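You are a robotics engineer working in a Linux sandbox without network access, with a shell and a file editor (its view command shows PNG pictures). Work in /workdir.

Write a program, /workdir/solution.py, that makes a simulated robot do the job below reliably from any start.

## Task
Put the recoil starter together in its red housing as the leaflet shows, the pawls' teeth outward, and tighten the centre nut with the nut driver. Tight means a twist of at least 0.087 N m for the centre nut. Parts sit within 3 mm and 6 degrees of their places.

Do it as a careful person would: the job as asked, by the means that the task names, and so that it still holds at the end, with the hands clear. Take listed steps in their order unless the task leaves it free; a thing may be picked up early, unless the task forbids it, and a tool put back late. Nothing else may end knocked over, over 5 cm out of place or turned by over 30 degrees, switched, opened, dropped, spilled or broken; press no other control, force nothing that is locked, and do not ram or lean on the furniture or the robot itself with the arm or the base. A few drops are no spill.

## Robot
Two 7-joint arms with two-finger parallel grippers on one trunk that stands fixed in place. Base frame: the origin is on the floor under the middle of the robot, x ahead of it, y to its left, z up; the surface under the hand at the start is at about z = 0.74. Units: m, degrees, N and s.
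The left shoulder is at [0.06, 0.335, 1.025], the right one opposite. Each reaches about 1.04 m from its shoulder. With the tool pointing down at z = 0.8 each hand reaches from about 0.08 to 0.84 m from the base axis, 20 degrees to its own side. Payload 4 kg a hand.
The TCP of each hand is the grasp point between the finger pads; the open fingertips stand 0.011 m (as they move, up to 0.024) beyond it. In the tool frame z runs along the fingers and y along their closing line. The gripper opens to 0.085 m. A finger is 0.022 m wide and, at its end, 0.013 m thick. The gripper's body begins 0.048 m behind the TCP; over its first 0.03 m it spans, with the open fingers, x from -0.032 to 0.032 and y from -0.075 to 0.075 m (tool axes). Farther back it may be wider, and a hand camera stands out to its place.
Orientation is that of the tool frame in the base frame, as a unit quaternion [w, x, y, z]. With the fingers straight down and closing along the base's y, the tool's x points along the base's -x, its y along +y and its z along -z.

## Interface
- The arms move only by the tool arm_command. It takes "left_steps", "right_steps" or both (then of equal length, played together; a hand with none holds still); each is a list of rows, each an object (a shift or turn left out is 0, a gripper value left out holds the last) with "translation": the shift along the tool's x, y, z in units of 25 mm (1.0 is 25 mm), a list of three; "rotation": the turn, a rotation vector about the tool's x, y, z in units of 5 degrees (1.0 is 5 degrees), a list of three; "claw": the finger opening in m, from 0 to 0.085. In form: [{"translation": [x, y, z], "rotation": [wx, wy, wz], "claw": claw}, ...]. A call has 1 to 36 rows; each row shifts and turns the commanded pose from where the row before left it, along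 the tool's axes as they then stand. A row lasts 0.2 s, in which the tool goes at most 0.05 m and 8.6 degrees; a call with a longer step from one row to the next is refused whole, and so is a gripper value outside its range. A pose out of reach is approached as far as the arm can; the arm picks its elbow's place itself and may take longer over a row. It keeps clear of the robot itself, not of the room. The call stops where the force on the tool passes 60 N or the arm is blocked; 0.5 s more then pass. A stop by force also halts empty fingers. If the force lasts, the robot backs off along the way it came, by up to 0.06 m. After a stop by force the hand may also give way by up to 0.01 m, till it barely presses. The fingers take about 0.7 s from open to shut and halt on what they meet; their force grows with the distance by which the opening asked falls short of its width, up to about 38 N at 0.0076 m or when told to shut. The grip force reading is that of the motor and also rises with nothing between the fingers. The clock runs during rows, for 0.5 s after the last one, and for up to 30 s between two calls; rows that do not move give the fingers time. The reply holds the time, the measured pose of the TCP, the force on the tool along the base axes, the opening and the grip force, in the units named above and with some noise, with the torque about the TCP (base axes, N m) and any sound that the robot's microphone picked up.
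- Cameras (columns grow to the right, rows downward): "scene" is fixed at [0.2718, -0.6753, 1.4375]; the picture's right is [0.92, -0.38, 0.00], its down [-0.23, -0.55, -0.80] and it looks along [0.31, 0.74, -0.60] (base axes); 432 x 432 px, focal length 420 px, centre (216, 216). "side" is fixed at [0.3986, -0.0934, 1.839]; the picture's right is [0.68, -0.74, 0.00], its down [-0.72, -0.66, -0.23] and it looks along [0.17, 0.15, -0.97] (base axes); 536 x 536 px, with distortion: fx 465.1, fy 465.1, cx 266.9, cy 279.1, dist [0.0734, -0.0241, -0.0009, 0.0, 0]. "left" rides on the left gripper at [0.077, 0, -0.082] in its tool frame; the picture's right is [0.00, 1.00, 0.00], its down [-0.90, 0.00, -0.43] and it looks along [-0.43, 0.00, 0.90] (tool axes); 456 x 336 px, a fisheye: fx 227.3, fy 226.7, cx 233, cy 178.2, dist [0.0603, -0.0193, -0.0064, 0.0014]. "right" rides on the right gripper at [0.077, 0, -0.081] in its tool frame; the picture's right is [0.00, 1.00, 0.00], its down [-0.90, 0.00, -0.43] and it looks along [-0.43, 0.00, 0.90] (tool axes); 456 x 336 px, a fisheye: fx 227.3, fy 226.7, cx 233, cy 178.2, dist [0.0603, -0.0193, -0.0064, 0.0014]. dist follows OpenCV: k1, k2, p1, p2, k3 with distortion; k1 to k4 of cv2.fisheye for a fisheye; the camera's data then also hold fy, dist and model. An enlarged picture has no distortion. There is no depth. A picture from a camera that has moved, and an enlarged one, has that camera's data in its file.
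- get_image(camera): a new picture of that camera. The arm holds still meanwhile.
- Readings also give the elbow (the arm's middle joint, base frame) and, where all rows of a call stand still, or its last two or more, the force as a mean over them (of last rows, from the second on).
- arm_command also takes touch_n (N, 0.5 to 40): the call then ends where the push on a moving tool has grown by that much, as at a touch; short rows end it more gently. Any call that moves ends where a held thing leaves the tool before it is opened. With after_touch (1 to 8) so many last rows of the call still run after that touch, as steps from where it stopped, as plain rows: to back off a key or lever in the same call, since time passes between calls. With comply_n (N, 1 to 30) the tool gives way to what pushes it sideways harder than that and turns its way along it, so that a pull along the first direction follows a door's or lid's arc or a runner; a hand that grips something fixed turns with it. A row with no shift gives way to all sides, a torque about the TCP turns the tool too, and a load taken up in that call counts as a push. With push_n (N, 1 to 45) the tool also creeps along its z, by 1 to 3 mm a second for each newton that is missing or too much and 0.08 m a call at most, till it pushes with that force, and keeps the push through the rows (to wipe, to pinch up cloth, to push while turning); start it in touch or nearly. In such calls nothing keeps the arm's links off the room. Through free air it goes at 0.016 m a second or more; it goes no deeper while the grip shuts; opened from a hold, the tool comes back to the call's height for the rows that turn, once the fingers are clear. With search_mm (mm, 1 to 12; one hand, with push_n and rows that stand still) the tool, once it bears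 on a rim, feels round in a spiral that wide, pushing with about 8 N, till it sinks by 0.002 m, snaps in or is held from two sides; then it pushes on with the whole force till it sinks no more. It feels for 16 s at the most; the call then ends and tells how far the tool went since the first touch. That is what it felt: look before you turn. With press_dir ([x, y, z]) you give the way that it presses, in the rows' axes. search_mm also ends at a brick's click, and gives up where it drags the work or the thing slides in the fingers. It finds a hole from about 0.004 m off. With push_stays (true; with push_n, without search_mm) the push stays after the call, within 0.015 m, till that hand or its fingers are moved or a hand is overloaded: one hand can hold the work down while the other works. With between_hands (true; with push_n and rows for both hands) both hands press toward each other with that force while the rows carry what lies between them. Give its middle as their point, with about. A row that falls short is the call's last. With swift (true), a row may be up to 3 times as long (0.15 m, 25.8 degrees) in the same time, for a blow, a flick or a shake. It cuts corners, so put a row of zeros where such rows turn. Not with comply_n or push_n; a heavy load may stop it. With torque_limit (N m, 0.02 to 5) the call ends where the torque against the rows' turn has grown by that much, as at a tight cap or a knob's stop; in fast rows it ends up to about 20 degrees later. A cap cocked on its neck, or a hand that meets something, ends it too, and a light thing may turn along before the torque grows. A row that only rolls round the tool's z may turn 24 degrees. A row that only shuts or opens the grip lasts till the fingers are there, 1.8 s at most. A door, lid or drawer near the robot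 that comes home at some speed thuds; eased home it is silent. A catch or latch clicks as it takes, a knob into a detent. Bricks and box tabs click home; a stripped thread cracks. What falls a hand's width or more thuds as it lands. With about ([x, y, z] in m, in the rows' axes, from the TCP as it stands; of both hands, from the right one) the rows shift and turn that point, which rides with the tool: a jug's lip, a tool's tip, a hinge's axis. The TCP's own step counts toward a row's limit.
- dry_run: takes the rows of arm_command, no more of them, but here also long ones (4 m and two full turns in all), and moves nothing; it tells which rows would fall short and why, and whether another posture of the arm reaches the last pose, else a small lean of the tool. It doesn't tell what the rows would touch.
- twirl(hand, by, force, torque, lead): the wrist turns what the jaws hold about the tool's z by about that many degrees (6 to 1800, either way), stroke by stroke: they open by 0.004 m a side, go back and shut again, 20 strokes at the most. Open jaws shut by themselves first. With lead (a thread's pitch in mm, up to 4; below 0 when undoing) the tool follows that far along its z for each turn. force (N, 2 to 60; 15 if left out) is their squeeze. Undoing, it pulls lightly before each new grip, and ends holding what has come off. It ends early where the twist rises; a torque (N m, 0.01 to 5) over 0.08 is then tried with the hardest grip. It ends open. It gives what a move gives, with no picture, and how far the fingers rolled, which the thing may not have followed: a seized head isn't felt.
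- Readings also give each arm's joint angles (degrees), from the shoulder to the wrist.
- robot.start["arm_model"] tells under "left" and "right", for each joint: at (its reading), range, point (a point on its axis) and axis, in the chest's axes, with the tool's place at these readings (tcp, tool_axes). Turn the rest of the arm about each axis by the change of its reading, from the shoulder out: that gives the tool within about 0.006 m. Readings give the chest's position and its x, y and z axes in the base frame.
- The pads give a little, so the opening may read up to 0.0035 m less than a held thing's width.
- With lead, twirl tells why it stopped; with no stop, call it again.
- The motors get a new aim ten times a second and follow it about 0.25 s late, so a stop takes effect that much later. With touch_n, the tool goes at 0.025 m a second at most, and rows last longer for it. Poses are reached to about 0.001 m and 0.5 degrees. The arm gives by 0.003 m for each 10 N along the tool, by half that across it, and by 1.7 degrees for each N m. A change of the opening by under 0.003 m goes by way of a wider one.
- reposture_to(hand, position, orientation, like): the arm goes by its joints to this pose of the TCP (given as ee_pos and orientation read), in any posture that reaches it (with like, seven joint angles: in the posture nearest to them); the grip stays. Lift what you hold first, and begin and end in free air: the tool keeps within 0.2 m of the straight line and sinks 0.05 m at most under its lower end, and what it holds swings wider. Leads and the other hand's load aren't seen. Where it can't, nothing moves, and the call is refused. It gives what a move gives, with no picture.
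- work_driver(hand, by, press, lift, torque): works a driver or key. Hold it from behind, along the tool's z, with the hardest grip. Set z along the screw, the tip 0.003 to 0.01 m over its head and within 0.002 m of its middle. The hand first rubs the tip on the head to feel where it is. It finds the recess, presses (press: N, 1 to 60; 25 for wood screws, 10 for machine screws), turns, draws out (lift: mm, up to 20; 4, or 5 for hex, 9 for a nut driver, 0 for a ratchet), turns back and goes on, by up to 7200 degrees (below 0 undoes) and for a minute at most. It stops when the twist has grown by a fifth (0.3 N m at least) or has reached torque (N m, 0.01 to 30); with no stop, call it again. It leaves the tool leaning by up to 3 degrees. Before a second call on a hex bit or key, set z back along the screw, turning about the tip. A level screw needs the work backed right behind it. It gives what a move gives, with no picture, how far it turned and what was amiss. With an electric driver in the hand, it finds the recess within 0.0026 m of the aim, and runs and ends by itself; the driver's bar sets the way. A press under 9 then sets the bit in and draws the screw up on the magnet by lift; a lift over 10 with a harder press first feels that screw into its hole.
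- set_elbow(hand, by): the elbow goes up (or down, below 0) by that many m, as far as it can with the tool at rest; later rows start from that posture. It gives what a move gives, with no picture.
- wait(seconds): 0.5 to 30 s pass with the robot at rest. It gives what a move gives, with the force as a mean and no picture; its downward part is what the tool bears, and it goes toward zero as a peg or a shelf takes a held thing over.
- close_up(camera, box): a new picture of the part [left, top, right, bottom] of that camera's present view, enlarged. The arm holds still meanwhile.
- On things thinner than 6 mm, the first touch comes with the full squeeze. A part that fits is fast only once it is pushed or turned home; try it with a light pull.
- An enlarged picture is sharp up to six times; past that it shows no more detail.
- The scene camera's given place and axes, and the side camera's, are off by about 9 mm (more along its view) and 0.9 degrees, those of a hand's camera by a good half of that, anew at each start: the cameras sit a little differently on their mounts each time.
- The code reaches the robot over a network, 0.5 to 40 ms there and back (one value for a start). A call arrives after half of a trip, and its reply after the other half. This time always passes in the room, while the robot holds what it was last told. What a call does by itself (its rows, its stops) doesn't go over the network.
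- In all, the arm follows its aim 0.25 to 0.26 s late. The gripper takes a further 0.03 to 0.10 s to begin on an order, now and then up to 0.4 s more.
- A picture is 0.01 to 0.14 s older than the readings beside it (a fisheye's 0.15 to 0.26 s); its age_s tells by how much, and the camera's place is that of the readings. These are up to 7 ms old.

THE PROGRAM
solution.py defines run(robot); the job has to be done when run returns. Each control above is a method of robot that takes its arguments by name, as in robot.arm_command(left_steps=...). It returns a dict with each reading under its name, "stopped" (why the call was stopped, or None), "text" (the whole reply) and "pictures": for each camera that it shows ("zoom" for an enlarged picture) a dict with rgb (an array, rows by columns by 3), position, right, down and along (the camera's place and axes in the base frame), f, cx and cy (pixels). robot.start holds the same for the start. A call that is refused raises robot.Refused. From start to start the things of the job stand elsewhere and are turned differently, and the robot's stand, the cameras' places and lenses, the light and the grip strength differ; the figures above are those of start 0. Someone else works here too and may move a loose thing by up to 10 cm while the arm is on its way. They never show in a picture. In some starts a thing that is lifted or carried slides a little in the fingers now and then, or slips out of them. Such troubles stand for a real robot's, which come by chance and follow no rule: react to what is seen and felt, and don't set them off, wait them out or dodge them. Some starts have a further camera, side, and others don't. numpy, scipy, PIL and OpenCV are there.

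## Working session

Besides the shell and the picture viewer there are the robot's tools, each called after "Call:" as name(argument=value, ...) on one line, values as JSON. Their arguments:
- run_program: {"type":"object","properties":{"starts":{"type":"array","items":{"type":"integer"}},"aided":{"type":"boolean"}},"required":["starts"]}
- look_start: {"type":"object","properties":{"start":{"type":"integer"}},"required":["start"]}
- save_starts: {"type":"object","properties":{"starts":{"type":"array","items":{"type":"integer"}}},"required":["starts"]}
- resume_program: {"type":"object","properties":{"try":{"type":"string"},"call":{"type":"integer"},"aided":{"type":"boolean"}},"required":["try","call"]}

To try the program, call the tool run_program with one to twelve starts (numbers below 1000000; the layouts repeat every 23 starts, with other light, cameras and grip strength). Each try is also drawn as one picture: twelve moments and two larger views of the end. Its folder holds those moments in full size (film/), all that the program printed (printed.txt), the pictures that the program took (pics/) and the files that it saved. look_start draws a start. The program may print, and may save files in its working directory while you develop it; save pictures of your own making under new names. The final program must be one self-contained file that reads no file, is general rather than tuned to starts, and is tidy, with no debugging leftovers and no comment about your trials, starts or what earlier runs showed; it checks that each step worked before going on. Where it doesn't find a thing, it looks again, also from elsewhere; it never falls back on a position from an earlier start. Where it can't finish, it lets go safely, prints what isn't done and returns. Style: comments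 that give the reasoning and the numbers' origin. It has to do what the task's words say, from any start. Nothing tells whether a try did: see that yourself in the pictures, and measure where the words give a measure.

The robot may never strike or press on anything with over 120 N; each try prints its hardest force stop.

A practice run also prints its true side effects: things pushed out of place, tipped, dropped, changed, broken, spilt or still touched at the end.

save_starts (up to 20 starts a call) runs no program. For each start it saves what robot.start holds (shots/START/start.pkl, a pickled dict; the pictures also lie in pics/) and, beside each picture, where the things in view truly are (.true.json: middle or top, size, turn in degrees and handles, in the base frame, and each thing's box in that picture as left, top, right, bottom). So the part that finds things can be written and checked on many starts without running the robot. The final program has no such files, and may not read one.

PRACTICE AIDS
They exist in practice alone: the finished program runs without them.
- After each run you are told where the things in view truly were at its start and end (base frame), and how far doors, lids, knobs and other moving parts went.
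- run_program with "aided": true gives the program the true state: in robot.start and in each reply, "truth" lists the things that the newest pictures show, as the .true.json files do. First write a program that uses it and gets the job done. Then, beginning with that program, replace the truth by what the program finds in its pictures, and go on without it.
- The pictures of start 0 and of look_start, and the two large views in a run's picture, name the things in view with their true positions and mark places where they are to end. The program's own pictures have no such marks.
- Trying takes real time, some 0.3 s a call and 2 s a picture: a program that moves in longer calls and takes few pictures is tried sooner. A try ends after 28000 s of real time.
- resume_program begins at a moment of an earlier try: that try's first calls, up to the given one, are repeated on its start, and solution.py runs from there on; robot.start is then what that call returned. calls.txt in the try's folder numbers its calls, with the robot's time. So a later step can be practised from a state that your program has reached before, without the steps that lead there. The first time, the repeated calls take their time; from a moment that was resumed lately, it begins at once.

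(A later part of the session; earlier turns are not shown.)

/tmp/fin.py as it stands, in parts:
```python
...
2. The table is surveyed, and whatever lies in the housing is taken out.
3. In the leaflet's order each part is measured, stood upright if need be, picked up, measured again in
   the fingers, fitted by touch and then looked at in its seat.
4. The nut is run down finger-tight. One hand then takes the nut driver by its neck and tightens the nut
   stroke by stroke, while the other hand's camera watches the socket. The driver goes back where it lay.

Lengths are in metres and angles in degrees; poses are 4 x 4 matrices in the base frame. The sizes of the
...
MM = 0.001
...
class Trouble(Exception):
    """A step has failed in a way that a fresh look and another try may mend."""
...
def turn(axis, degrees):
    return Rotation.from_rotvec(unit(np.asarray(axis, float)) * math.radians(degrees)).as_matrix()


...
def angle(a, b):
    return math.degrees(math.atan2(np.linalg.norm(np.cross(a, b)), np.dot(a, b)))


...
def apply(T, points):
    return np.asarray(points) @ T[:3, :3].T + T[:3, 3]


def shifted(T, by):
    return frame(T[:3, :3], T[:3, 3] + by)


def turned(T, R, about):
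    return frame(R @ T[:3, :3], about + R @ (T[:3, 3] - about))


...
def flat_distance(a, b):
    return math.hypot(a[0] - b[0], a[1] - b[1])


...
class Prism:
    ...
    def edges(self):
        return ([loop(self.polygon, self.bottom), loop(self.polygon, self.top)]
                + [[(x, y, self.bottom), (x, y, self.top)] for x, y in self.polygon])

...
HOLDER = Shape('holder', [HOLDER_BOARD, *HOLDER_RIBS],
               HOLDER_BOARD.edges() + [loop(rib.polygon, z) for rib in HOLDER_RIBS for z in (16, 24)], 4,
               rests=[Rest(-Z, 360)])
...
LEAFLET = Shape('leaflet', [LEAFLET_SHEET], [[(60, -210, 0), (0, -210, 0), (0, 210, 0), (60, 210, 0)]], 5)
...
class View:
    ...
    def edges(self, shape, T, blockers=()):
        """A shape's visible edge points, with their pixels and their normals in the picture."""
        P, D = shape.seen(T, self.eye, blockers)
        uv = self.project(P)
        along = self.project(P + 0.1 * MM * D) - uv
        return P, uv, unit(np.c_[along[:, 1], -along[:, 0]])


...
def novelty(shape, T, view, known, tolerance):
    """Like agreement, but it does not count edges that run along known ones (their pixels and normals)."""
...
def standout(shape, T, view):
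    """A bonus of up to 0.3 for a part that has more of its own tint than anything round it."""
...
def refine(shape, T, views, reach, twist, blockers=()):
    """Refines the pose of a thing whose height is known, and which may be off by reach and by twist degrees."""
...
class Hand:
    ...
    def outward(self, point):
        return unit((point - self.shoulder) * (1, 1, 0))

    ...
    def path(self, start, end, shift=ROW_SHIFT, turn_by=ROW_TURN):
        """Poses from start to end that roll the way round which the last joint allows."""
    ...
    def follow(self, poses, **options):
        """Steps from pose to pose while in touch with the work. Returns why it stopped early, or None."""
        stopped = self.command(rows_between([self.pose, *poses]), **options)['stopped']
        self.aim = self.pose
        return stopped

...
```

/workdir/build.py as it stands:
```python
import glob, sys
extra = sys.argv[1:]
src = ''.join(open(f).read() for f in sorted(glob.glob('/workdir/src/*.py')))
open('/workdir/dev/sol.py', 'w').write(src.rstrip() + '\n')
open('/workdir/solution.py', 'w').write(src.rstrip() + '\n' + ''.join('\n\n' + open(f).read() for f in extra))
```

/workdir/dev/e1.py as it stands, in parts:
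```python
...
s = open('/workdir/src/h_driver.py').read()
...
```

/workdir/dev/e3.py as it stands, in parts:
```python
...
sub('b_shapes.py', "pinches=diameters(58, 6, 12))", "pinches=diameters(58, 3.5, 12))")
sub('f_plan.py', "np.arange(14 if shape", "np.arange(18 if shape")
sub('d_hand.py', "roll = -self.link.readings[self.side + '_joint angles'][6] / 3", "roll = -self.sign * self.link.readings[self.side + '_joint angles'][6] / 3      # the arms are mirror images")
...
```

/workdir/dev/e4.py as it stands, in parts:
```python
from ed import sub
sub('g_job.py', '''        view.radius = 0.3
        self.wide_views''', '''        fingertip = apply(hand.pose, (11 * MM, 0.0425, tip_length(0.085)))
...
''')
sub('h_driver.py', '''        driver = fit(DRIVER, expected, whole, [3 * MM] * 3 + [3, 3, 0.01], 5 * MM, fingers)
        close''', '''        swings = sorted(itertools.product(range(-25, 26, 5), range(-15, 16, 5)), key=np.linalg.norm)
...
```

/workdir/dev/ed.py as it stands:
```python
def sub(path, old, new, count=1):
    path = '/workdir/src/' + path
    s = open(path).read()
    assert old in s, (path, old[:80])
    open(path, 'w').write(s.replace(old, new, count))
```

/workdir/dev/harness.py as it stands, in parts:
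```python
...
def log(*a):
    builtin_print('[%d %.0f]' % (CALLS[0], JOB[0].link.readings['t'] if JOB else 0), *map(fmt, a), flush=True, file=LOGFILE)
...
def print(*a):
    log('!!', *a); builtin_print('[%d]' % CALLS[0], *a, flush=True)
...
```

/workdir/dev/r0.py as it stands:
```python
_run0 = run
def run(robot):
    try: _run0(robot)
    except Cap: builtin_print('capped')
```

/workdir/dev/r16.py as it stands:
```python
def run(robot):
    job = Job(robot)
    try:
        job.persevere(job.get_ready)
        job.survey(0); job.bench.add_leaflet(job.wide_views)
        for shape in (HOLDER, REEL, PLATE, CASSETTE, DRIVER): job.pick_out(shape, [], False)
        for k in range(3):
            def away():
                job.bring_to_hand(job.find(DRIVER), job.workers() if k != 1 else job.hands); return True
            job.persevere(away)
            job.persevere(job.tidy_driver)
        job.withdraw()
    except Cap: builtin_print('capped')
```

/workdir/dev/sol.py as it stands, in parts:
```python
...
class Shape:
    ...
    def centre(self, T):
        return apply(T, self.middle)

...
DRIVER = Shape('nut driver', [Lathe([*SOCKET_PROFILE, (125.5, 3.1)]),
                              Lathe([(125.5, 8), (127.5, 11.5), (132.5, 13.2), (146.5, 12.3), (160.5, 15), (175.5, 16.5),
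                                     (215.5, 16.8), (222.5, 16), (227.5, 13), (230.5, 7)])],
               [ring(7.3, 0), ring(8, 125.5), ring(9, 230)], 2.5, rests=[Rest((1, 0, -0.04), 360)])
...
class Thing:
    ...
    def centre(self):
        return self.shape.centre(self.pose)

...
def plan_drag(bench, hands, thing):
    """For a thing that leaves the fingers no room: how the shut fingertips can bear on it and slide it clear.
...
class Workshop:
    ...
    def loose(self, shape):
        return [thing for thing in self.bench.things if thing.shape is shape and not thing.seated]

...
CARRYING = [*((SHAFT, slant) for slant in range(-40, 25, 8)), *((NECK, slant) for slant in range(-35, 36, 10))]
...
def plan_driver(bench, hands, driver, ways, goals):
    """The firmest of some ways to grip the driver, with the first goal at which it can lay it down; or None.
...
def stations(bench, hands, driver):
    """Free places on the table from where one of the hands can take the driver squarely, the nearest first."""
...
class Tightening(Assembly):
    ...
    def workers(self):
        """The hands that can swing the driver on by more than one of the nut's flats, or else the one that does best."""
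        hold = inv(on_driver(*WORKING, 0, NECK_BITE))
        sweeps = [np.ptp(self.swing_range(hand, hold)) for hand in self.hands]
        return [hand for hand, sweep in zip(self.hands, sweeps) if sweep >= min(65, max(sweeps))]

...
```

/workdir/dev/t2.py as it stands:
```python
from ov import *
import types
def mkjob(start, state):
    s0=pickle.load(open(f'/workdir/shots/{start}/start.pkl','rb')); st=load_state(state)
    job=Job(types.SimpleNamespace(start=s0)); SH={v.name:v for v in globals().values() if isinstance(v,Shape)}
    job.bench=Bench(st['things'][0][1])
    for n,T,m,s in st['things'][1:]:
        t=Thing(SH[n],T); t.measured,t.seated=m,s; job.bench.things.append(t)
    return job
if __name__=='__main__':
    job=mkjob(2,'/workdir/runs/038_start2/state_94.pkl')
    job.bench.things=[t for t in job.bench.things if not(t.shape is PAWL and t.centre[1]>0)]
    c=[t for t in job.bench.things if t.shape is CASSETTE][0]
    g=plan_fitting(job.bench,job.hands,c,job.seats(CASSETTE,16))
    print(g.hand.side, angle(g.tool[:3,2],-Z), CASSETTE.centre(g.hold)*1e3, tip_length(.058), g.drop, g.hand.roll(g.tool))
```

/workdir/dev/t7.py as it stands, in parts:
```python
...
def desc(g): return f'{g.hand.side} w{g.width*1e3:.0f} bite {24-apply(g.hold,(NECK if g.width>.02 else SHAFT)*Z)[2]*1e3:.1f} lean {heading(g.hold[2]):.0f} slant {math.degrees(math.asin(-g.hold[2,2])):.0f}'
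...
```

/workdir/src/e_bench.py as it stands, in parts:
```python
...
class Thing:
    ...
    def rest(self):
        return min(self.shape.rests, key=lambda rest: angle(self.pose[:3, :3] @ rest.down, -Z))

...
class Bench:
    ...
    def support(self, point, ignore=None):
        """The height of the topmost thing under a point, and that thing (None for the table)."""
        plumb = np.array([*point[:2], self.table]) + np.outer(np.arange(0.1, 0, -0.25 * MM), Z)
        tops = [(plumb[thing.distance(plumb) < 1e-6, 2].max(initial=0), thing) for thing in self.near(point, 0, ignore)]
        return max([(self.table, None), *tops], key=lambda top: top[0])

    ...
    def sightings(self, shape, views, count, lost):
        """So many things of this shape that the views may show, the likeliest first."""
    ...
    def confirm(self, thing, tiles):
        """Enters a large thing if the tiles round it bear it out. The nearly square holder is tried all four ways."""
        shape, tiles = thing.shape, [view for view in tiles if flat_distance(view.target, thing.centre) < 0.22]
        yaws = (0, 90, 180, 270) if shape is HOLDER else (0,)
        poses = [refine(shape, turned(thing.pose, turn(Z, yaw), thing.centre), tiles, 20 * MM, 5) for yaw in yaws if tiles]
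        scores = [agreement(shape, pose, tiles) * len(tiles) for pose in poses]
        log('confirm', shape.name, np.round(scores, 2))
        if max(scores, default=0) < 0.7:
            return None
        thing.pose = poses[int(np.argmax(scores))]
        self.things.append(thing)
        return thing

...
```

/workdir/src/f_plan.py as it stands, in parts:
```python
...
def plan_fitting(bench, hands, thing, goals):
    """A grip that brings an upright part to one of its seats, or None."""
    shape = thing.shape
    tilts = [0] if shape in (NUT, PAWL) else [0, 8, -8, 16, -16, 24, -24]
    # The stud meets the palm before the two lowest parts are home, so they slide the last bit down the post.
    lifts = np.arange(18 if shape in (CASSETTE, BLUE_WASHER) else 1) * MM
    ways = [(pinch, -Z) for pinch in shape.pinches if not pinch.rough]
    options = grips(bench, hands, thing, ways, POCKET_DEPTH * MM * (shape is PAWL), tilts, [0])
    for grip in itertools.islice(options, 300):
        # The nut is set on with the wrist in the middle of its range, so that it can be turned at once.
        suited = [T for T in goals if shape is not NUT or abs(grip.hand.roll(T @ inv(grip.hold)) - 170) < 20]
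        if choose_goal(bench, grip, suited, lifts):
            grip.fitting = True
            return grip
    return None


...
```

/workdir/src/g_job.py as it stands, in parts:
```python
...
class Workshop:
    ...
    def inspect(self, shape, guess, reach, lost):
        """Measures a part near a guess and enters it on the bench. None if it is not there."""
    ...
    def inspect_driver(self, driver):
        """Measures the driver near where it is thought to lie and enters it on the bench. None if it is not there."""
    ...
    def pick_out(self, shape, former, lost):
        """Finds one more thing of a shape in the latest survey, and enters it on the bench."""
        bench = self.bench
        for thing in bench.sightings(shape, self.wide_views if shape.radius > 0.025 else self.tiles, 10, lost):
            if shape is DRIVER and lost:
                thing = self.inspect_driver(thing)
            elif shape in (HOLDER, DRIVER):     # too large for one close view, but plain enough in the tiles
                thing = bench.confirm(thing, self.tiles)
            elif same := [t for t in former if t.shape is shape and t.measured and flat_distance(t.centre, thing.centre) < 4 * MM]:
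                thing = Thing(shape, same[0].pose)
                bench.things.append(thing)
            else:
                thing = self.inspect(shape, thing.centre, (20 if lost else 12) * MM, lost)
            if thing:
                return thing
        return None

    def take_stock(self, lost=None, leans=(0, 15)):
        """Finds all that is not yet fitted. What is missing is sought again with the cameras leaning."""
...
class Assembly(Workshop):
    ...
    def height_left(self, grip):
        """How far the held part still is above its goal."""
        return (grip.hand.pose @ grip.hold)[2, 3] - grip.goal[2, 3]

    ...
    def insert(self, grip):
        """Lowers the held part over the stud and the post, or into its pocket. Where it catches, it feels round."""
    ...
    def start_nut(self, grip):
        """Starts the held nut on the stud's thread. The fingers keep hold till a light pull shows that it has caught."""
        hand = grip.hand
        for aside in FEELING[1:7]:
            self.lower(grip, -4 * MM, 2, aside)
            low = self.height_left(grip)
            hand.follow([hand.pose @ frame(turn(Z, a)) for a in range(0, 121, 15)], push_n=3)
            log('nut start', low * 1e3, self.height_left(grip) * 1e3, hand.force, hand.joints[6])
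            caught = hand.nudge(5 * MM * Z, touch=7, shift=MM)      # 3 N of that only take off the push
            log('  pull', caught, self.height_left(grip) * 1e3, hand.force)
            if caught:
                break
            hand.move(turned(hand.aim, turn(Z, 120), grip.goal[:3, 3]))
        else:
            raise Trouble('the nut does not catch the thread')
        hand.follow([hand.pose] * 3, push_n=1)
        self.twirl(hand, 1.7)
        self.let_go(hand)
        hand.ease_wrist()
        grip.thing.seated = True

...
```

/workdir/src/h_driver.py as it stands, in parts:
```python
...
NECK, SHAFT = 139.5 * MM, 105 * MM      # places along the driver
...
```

Call:
run_program(starts=[14], aided=true)

```text
start 14: the program crashed; ended at 1218 s after 442 calls; force stops 0; side effects: none; picture: runs/056_start14/film.png
truly, at the start (base frame, m): spring cassette middle [0.666, 0.162, 0.746], turned -105.0 degrees; blue thrust washer middle [0.714, -0.295, 0.766], turned -94.0 degrees; rope reel middle [0.75, 0.304, 0.755], turned -102.0 degrees; orange pawl middle [0.519, -0.395, 0.747], turned 74.0 degrees; orange pawl middle [0.599, -0.395, 0.763], turned 65.0 degrees; friction spring middle [0.66, -0.443, 0.762], turned -67.0 degrees; guide plate middle [0.841, -0.385, 0.746], turned -61.0 degrees; steel washer middle [0.71, -0.355, 0.765], turned -94.0 degrees
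truly, at the end (base frame, m): spring cassette middle [0.666, 0.162, 0.746], turned -105.0 degrees; blue thrust washer middle [0.714, -0.295, 0.766], turned -94.0 degrees; rope reel middle [0.75, 0.304, 0.755], turned -102.0 degrees; orange pawl middle [0.519, -0.395, 0.747], turned 74.0 degrees; orange pawl middle [0.599, -0.395, 0.763], turned 65.0 degrees; friction spring middle [0.66, -0.443, 0.762], turned -67.0 degrees; guide plate middle [0.841, -0.385, 0.746], turned -61.0 degrees; steel washer middle [0.71, -0.355, 0.765], turned -94.0 degrees; centre nut middle [0.514, -0.296, 0.742], turned 42.0 degrees; nut driver middle [0.822, -0.111, 0.755], turned -82.0 degrees; starter parts holder middle [0.661, -0.352, 0.752], turned -94.0 degrees; leaflet middle [1.015, -0.044, 0.873], turned -79.0 degrees
[72] Trying again, as the fingers find no room round the nut driver.
[74] Trying again, as the fingers find no room round the nut driver.
[76] Trying again, as the fingers find no room round the nut driver.
[142] Trying again, as the fingers find no room round the nut driver.
[144] Trying again, as the fingers find no room round the nut driver.
[146] Trying again, as the fingers find no room round the nut driver.
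[192] Trying again, as the fingers find no room round the nut driver.
[194] Trying again, as the fingers find no room round the nut driver.
[196] Trying again, as the fingers find no room round the nut driver.
[262] Trying again, as the fingers find no room round the nut driver.
[264] Trying again, as the fingers find no room round the nut driver.
[266] Trying again, as the fingers find no room round the nut driver.
[318] Trying again, as the fingers find no room round the nut driver.
[320] Trying again, as the fingers find no room round the nut driver.
[322] Trying again, as the fingers find no room round the nut driver.
[384] Trying again, as the fingers find no room round the nut driver.
[386] Trying again, as the fingers find no room round the nut driver.
[388] Trying again, as the fingers find no room round the nut driver.
[440] Trying again, as the fingers find no room round the nut driver.
[442] Trying again, as the fingers find no room round the nut driver.
Traceback (most recent call last):
  File "solution.py", line 2456, in run
    job.persevere(away)
    ~~~~~~~~~~~~~^^^^^^
  File "solution.py", line 2313, in persevere
    raise GiveUp('it failed again and again')
<run_path>.GiveUp: it failed again and again
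```

```bash
cd /workdir; ls runs/055_start14/state_* | head -3; cd dev; cat > t9.py <<'EOF'
from t7 import *
import glob
f=sorted(glob.glob('/workdir/runs/055_start14/state_*.pkl'),key=lambda s:int(s.split('_')[-1][:-4]))[1]
job=mkjob(2,f); B=job.bench
d=job.loose(DRIVER)[0]
for H in (job.workers(), job.hands):
    sp=stations(B,H,d); g=plan_driver(B,job.hands,d,CARRYING,sp); print(len(sp), g and (desc(g), DRIVER.centre(g.goal)))
print(plan_drag(B,job.hands,d))
EOF
python3 t9.py
```

```text
runs/055_start14/state_114.pkl
runs/055_start14/state_136.pkl
runs/055_start14/state_158.pkl
12 None
28 ('right w7 bite 9.4 lean -12 slant -0', array([0.58, 0.23, 0.75]))
None
```

```bash
cd /workdir && sed -i 's/job.workers() if k != 1 else job.hands/job.hands/; s/    job = Job(robot)/    job = Job(robot); CAP_CALLS[0] = 170/' dev/r16.py && python3 build.py dev/harness.py dev/r0.py dev/r16.py
```

```text
(no output)
```

Call:
run_program(starts=[14], aided=true)

```text
start 14: the program ran to its end; ended at 373 s after 171 calls; force stops 0; side effects: rs driver is still touched; picture: runs/057_start14/film.png
truly, at the start (base frame, m): spring cassette middle [0.666, 0.162, 0.746], turned -105.0 degrees; blue thrust washer middle [0.714, -0.295, 0.766], turned -94.0 degrees; rope reel middle [0.75, 0.304, 0.755], turned -102.0 degrees; orange pawl middle [0.519, -0.395, 0.747], turned 74.0 degrees; orange pawl middle [0.599, -0.395, 0.763], turned 65.0 degrees; friction spring middle [0.66, -0.443, 0.762], turned -67.0 degrees; guide plate middle [0.841, -0.385, 0.746], turned -61.0 degrees; steel washer middle [0.71, -0.355, 0.765], turned -94.0 degrees
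truly, at the end (base frame, m): spring cassette middle [0.666, 0.162, 0.746], turned -105.0 degrees; blue thrust washer middle [0.714, -0.295, 0.766], turned -94.0 degrees; rope reel middle [0.75, 0.304, 0.755], turned -102.0 degrees; orange pawl middle [0.519, -0.395, 0.747], turned 74.0 degrees; orange pawl middle [0.599, -0.395, 0.763], turned 65.0 degrees; friction spring middle [0.66, -0.443, 0.762], turned -67.0 degrees; guide plate middle [0.841, -0.385, 0.746], turned -61.0 degrees; steel washer middle [0.71, -0.355, 0.765], turned -94.0 degrees; centre nut middle [0.514, -0.296, 0.742], turned 42.0 degrees; nut driver middle [0.581, 0.227, 0.755], turned -83.0 degrees
capped
```

```bash
cd /workdir && cut -c1-230 runs/057_start14/log.txt | tail -60
```

```text
[52 70] confirm holder [2.63 0.93 1.73 0.84]
[57 99] inspect rope reel 0.87 [0.7499, 0.3045, 0.7549] 0 0 [([0.75, 0.304, 0.755], -102.0, 0)] 
[62 115] inspect guide plate 0.94 [0.841, -0.3853, 0.746] 0 0 [([0.841, -0.385, 0.746], -61.0, 0)] 
[67 127]   coils 0.9699
[67 127] inspect spring cassette 0.91 [0.6664, 0.1621, 0.746] 0 0 [([0.666, 0.162, 0.746], -105.0, 0)] 
[67 127] confirm nut driver [1.2]
[72 144] inspect driver 0.71 [0.8202, -0.1109, 0.7541] 97.393 [([0.822, -0.111, 0.755], -82.0, 0)]
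[72 144] carry right [0.5802, 0.2291, 0.7541] 97.393 0.007 [-0.    0.   14.63] [-1.  0.  0.] -12.0
[75 157] hover nut driver 0.57 [ 0.37 -0.79 -0.  ]
[79 162] grip nut driver [ 0.32 -0.01  0.39] 0.2
[83 172]   stop arm_command stopped in row 11 (right hand): the force on the tool change
[90 185] inspect driver 0.77 [0.5788, 0.2302, 0.7541] 97.5765 [([0.58, 0.229, 0.755], -82.0, 0)]
[90 185] driver off 0.4184 0.303
[90 185] carry right [0.8204, -0.1113, 0.7545] 97.357 0.007 [ 0.    0.   15.08] [-1.  0.  0.] -14.0
[93 199] hover nut driver 0.59 [-0.01 -0.49 -0.  ]
[98 205] grip nut driver [ 0.67 -0.6  -0.  ] 0.4
[102 215]   stop arm_command stopped in row 12 (right hand): the force on the tool change
[109 229] inspect driver 0.71 [0.818, -0.112, 0.754] 98.139 [([0.819, -0.113, 0.755], -82.0, 0)]
[109 229] driver off 0.0025 0.8089
[109 229] carry right [0.578, 0.228, 0.7541] 98.139 0.007 [ 0.   -0.   14.63] [-1.  0.  0.] -12.0
[112 242] hover nut driver 0.69 [ 0.59 -0.32  0.  ]
[116 248] grip nut driver [-0.27 -0.49  0.42] 0.0
[120 257]   stop arm_command stopped in row 12 (right hand): the force on the tool change
[127 270] inspect driver 0.76 [0.5775, 0.2266, 0.7541] 98.6231 [([0.578, 0.226, 0.755], -81.0, 0)]
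[127 270] driver off 0.4162 1.2823
[127 270] carry right [0.8204, -0.1113, 0.7545] 97.357 0.007 [ 0.   -0.   15.08] [-1.  0.  0.] -14.0
[130 284] hover nut driver 0.61 [-0.38 -0.14 -0.  ]
[135 290] grip nut driver [-0.38  0.4  -0.11] 0.4
[139 299]   stop arm_command stopped in row 10 (right hand): the force on the tool change
[146 312] inspect driver 0.72 [0.8212, -0.1124, 0.754] 98.2471 [([0.821, -0.114, 0.755], -83.0, 22)]
[146 312] driver off 0.0013 0.9141
[146 312] carry right [0.5812, 0.2276, 0.7541] 98.2471 0.007 [ 0.    0.   15.08] [-1.  0.  0.] -14.0
[149 325] hover nut driver 0.66 [-0.33 -0.26  0.  ]
[153 330] grip nut driver [ 0.03 -0.46  0.19] -0.4
[157 339]   stop arm_command stopped in row 11 (right hand): the force on the tool change
[164 353] inspect driver 0.75 [0.5817, 0.2275, 0.754] 97.857 [([0.581, 0.226, 0.755], -83.0, 22)]
[164 353] driver off 0.4145 0.5423
[164 353] carry right [0.8204, -0.1113, 0.7545] 97.357 0.007 [ 0.   -0.   15.08] [-1.  0.  0.] -14.0
[167 367] hover nut driver 0.56 [-0.77 -0.18 -0.  ]
[171 373] grip nut driver [ 0.12  0.34 -0.42] -0.2
[171 373] CAPPED
```

```bash
cd /workdir && grep -h "inspect driver" runs/*/log.txt | sed 's/.*\[(\[/[/' | awk '{print $NF}' | sort | uniq -c; grep -l "inspect driver.*, \([3-9][0-9]\|1[0-9][0-9]\))\]" runs/*/log.txt; ls runs/050_start11 | grep -v pkl; tail -5 runs/050_start11/printed.txt
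```

```text
     32 0)]
      6 10)]
      1 107.5891
      1 115.1616
      5 176)]
      2 22)]
      1 83.692
      1 84.2575
      1 89.0246
      1 89.704
      1 97.0558
      1 98.3756
      1 98.386
      1 98.7032
      1 99.2825
      1 99.7357
     25 []
runs/043_start10/log.txt
calls.txt
film
film.png
log.txt
pics
printed.txt
solution.py
[140] Trying again, as the left hand stopped in row 9 (left hand): the held thing left the tool; the commanded pose is now the measured one.
[182] Trying again, as the rope reel was not where it was thought to be.
[333] Trying again, as the right hand stopped in row 16 (right hand): the held thing left the tool; the commanded pose is now the measured one.
[391] Trying again, as the friction spring was not where it was thought to be.
[591] The starter is assembled and its nut is tight.
```

```bash
cd /workdir
python3 final.py /tmp/fin.py && awk 'length > 122 {print FILENAME":"FNR": "$0}' /tmp/fin.py
```

```text
unbound: set()
unused: set()
attributes set only: set()
idle in start_nut {'low'}
long lines: [1103, 1142, 1331, 1425, 1554, 1595] lines 2296
/tmp/fin.py:1103:         if support and (support.shape is LEAFLET or not lost and (support.shape is DRIVER or support.shape.radius < shape.radius)):
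/tmp/fin.py:1142:                     yield novelty(shape, T, view, known, tolerance) + standout(shape, T, view) - 0.4 * max(beside, 0), T, view
/tmp/fin.py:1148:         poses = [refine(shape, turned(thing.pose, turn(Z, yaw), thing.centre), tiles, 20 * MM, 5) for yaw in yaws if tiles]
/tmp/fin.py:1331:         ways = [(pinch, turn(axis, whole - rest.short) @ rest.down) for pinch, _ in ways for axis in (pinch.axis, -pinch.axis)
/tmp/fin.py:1402:         """Poses that carry a part to above a place as low as is safe: dropped from higher, it could bounce off the table."""
/tmp/fin.py:1425:         hand.follow(hand.path(hand.aim, above) + [shifted(above, 0.025 * k * (Z - hand.outward(above[:3, 3]))) for k in (1, 2, 3)])
/tmp/fin.py:1554:             elif same := [t for t in former if t.shape is shape and t.measured and flat_distance(t.centre, thing.centre) < 4 * MM]:
/tmp/fin.py:1575:                 missing = [shape for shape in missing if not self.pick_out(shape, former, shape is lost or lean != leans[0])]
/tmp/fin.py:1595:         found = self.inspect_driver(thing) if thing.shape is DRIVER else self.inspect(thing.shape, thing.centre, 25 * MM, True)
/tmp/fin.py:1997:                     and edges.query(axis[:, :2])[0].min() > 45 * MM and edges.query(apply(pose, NECK * Z)[:2])[0] > 75 * MM
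```

```bash
cd /workdir && python3 - <<'EOF'
import sys; sys.path.insert(0,'dev')
from ed import sub
sub('e_bench.py', """        if support and (support.shape is LEAFLET or not lost and (support.shape is DRIVER or support.shape.radius < shape.radius)):
            return False
""", """        base = support.shape if support else HOLDER
        if base is LEAFLET or not lost and (base is DRIVER or base.radius < shape.radius):
            return False
""")
sub('e_bench.py', """                    yield novelty(shape, T, view, known, tolerance) + standout(shape, T, view) - 0.4 * max(beside, 0), T, view
""", """                    merit = novelty(shape, T, view, known, tolerance) + standout(shape, T, view)
                    yield merit - 0.4 * max(beside, 0), T, view
""")
sub('e_bench.py', """        yaws = (0, 90, 180, 270) if shape is HOLDER else (0,)
        poses = [refine(shape, turned(thing.pose, turn(Z, yaw), thing.centre), tiles, 20 * MM, 5) for yaw in yaws if tiles]
""", """        starts = [turned(thing.pose, turn(Z, yaw), thing.centre) for yaw in range(0, 360, 90 if shape is HOLDER else 360)]
        poses = [refine(shape, start, tiles, 20 * MM, 5) for start in starts if tiles]
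""")
sub('f_plan.py', """        ways = [(pinch, turn(axis, whole - rest.short) @ rest.down) for pinch, _ in ways for axis in (pinch.axis, -pinch.axis)
                if angle(""", """        ways = [(pinch, turn(axis, whole - rest.short) @ rest.down)
                for pinch in thing.shape.pinches for axis in (pinch.axis, -pinch.axis)
                if angle(""")
sub('g_job.py', '''"""Poses that carry a part to above a place as low as is safe: dropped from higher, it could bounce off the table."""''',
 '''"""Poses that carry a part to above a place, as low as is safe: from higher up it could bounce off the table."""''')
sub('g_job.py', """        hand.follow(hand.path(hand.aim, above) + [shifted(above, 0.025 * k * (Z - hand.outward(above[:3, 3]))) for k in (1, 2, 3)])
""", """        retreat = 0.025 * (Z - hand.outward(above[:3, 3]))
        hand.follow(hand.path(hand.aim, above) + [shifted(above, k * retreat) for k in (1, 2, 3)])
""")
sub('g_job.py', """        bench = self.bench
        for thing in bench.sightings(""", """        bench, measured = self.bench, [old for old in former if old.shape is shape and old.measured]
        for thing in bench.sightings(""")
sub('g_job.py', """            elif same := [t for t in former if t.shape is shape and t.measured and flat_distance(t.centre, thing.centre) < 4 * MM]:
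""", """            elif same := [old for old in measured if flat_distance(old.centre, thing.centre) < 4 * MM]:
""")
sub('g_job.py', """                missing = [shape for shape in missing if not self.pick_out(shape, former, shape is lost or lean != leans[0])]
""", """                missing = [shape for shape in missing
                           if not self.pick_out(shape, former, shape is lost or lean != leans[0])]
""")
sub('g_job.py', """        found = self.inspect_driver(thing) if thing.shape is DRIVER else self.inspect(thing.shape, thing.centre, 25 * MM, True)
        if not found:
            self.take_stock(thing.shape)
            raise Trouble(f'the {thing.shape.name} was not where it was thought to be')
""", """        shape = thing.shape
        found = self.inspect_driver(thing) if shape is DRIVER else self.inspect(shape, thing.centre, 25 * MM, True)
        if not found:
            self.take_stock(shape)
            raise Trouble(f'the {shape.name} was not where it was thought to be')
""")
sub('h_driver.py', """                    and edges.query(axis[:, :2])[0].min() > 45 * MM and edges.query(apply(pose, NECK * Z)[:2])[0] > 75 * MM
""", """                    and edges.query(axis[:, :2])[0].min() > 45 * MM
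                    and edges.query(apply(pose, NECK * Z)[:2])[0] > 75 * MM       # the knuckles stand out by 53 mm
""")
sub('g_job.py', """            low = self.height_left(grip)
""", "")
sub('g_job.py', "log('nut start', low * 1e3, ", "log('nut start', ")
sub('a_head.py', """3. In the leaflet's order each part is measured, stood upright if need be, picked up, measured again in
   the fingers, fitted by touch and then looked at in its seat.
4. The nut is run down finger-tight. One hand then takes the nut driver by its neck and tightens the nut
   stroke by stroke, while the other hand's camera watches the socket. The driver goes back where it lay.
""", """3. In the leaflet's order each part is measured, slid clear or stood upright if need be, picked up, measured
   again in the fingers, fitted by touch and then looked at in its seat.
4. The nut is run down finger-tight. One hand then takes the nut driver by its neck, after moving it nearer if
   need be, and tightens the nut stroke by stroke while the other hand's camera watches the socket. The driver
   goes back where it lay.

A step that fails is begun afresh: the hands are emptied, and what has been moved or has slipped is sought anew.
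""")
EOF
python3 final.py /tmp/fin.py; python3 build.py dev/harness.py dev/r0.py; python3 -c "
import ast;ast.parse(open('/workdir/solution.py').read())"
```

```text
unbound: set()
unused: set()
attributes set only: set()
long lines: [] lines 2305
```

Call:
run_program(starts=[16,17])

```text
start 16: the program ran to its end; ended at 1039 s after 481 calls; force stops 0; side effects: none; picture: runs/058_start16/film.png
truly, at the start (base frame, m): spring cassette middle [0.724, 0.229, 0.746], turned 58.0 degrees; blue thrust washer middle [0.604, -0.239, 0.766], turned -88.0 degrees; rope reel middle [0.545, 0.206, 0.755], turned -169.0 degrees; orange pawl middle [0.428, -0.106, 0.747], turned 131.0 degrees; orange pawl middle [0.552, -0.385, 0.763], turned 104.0 degrees; friction spring middle [0.692, -0.359, 0.746], turned -40.0 degrees; guide plate middle [0.716, -0.301, 0.746], turned 107.0 degrees; steel washer middle [0.606, -0.299, 0.765], turned -88.0 degrees; starter parts holder middle [0.556, -0.3, 0.752], turned -88.0 degrees; nut driver middle [0.698, -0.082, 0.755], turned -90.0 degrees
truly, at the end (base frame, m): spring cassette middle [0.556, -0.05, 0.762], turned 36.0 degrees; blue thrust washer middle [0.555, -0.05, 0.77], turned -72.0 degrees; rope reel middle [0.555, -0.05, 0.788], turned -91.0 degrees; orange pawl middle [0.554, -0.082, 0.805], turned -91.0 degrees; orange pawl middle [0.555, -0.018, 0.805], turned 89.0 degrees; friction spring middle [0.554, -0.051, 0.808], turned -38.0 degrees; guide plate middle [0.554, -0.05, 0.82], turned 120.0 degrees; steel washer middle [0.554, -0.05, 0.827], turned -36.0 degrees; centre nut middle [0.555, -0.05, 0.83], turned 141.0 degrees; starter parts holder middle [0.556, -0.3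, 0.752], turned -88.0 degrees
[202] Trying again, as the fingers did not close on the friction spring as planned.
[248] Trying again, as the friction spring was not where it was thought to be.
[477] The starter is assembled and its nut is tight.

start 17: the program ran to its end; ended at 1299 s after 635 calls; force stops 0; side effects: none; picture: runs/058_start17/film.png
truly, at the start (base frame, m): spring cassette middle [0.79, 0.175, 0.746], turned -68.0 degrees; blue thrust washer middle [0.587, -0.242, 0.766], turned -90.0 degrees; rope reel middle [0.536, 0.22, 0.755], turned -31.0 degrees; orange pawl middle [0.481, -0.352, 0.763], turned -171.0 degrees; orange pawl middle [0.694, -0.262, 0.745], turned -179.0 degrees; friction spring middle [0.763, -0.289, 0.746], turned 68.0 degrees; guide plate middle [0.692, -0.302, 0.746], turned -179.0 degrees; steel washer middle [0.588, -0.302, 0.765], turned -90.0 degrees; centre nut middle [0.496, -0.077, 0.758], turned -104.0 degrees; starter parts holder middle [0.538, -0.303, 0.752], turned -90.0 degrees
truly, at the end (base frame, m): spring cassette middle [0.555, -0.049, 0.762], turned -93.0 degrees; blue thrust washer middle [0.555, -0.049, 0.77], turned -69.0 degrees; rope reel middle [0.555, -0.051, 0.788], turned -91.0 degrees; orange pawl middle [0.555, -0.082, 0.805], turned -91.0 degrees; orange pawl middle [0.556, -0.019, 0.805], turned 89.0 degrees; friction spring middle [0.556, -0.05, 0.808], turned 49.0 degrees; guide plate middle [0.555, -0.05, 0.82], turned -167.0 degrees; steel washer middle [0.556, -0.05, 0.827], turned -47.0 degrees; centre nut middle [0.555, -0.05, 0.83], turned 142.0 degrees; starter parts holder middle [0.538, -0.303, 0.752], turned -90.0 degrees
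[257] Trying again, as the pawl has shifted in the fingers.
[398] Trying again, as the right hand stopped in row 11 (right hand): the held thing left the tool; the commanded pose is now the measured one.
[439] Trying again, as the centre nut was not where it was thought to be.
[631] The starter is assembled and its nut is tight.
```

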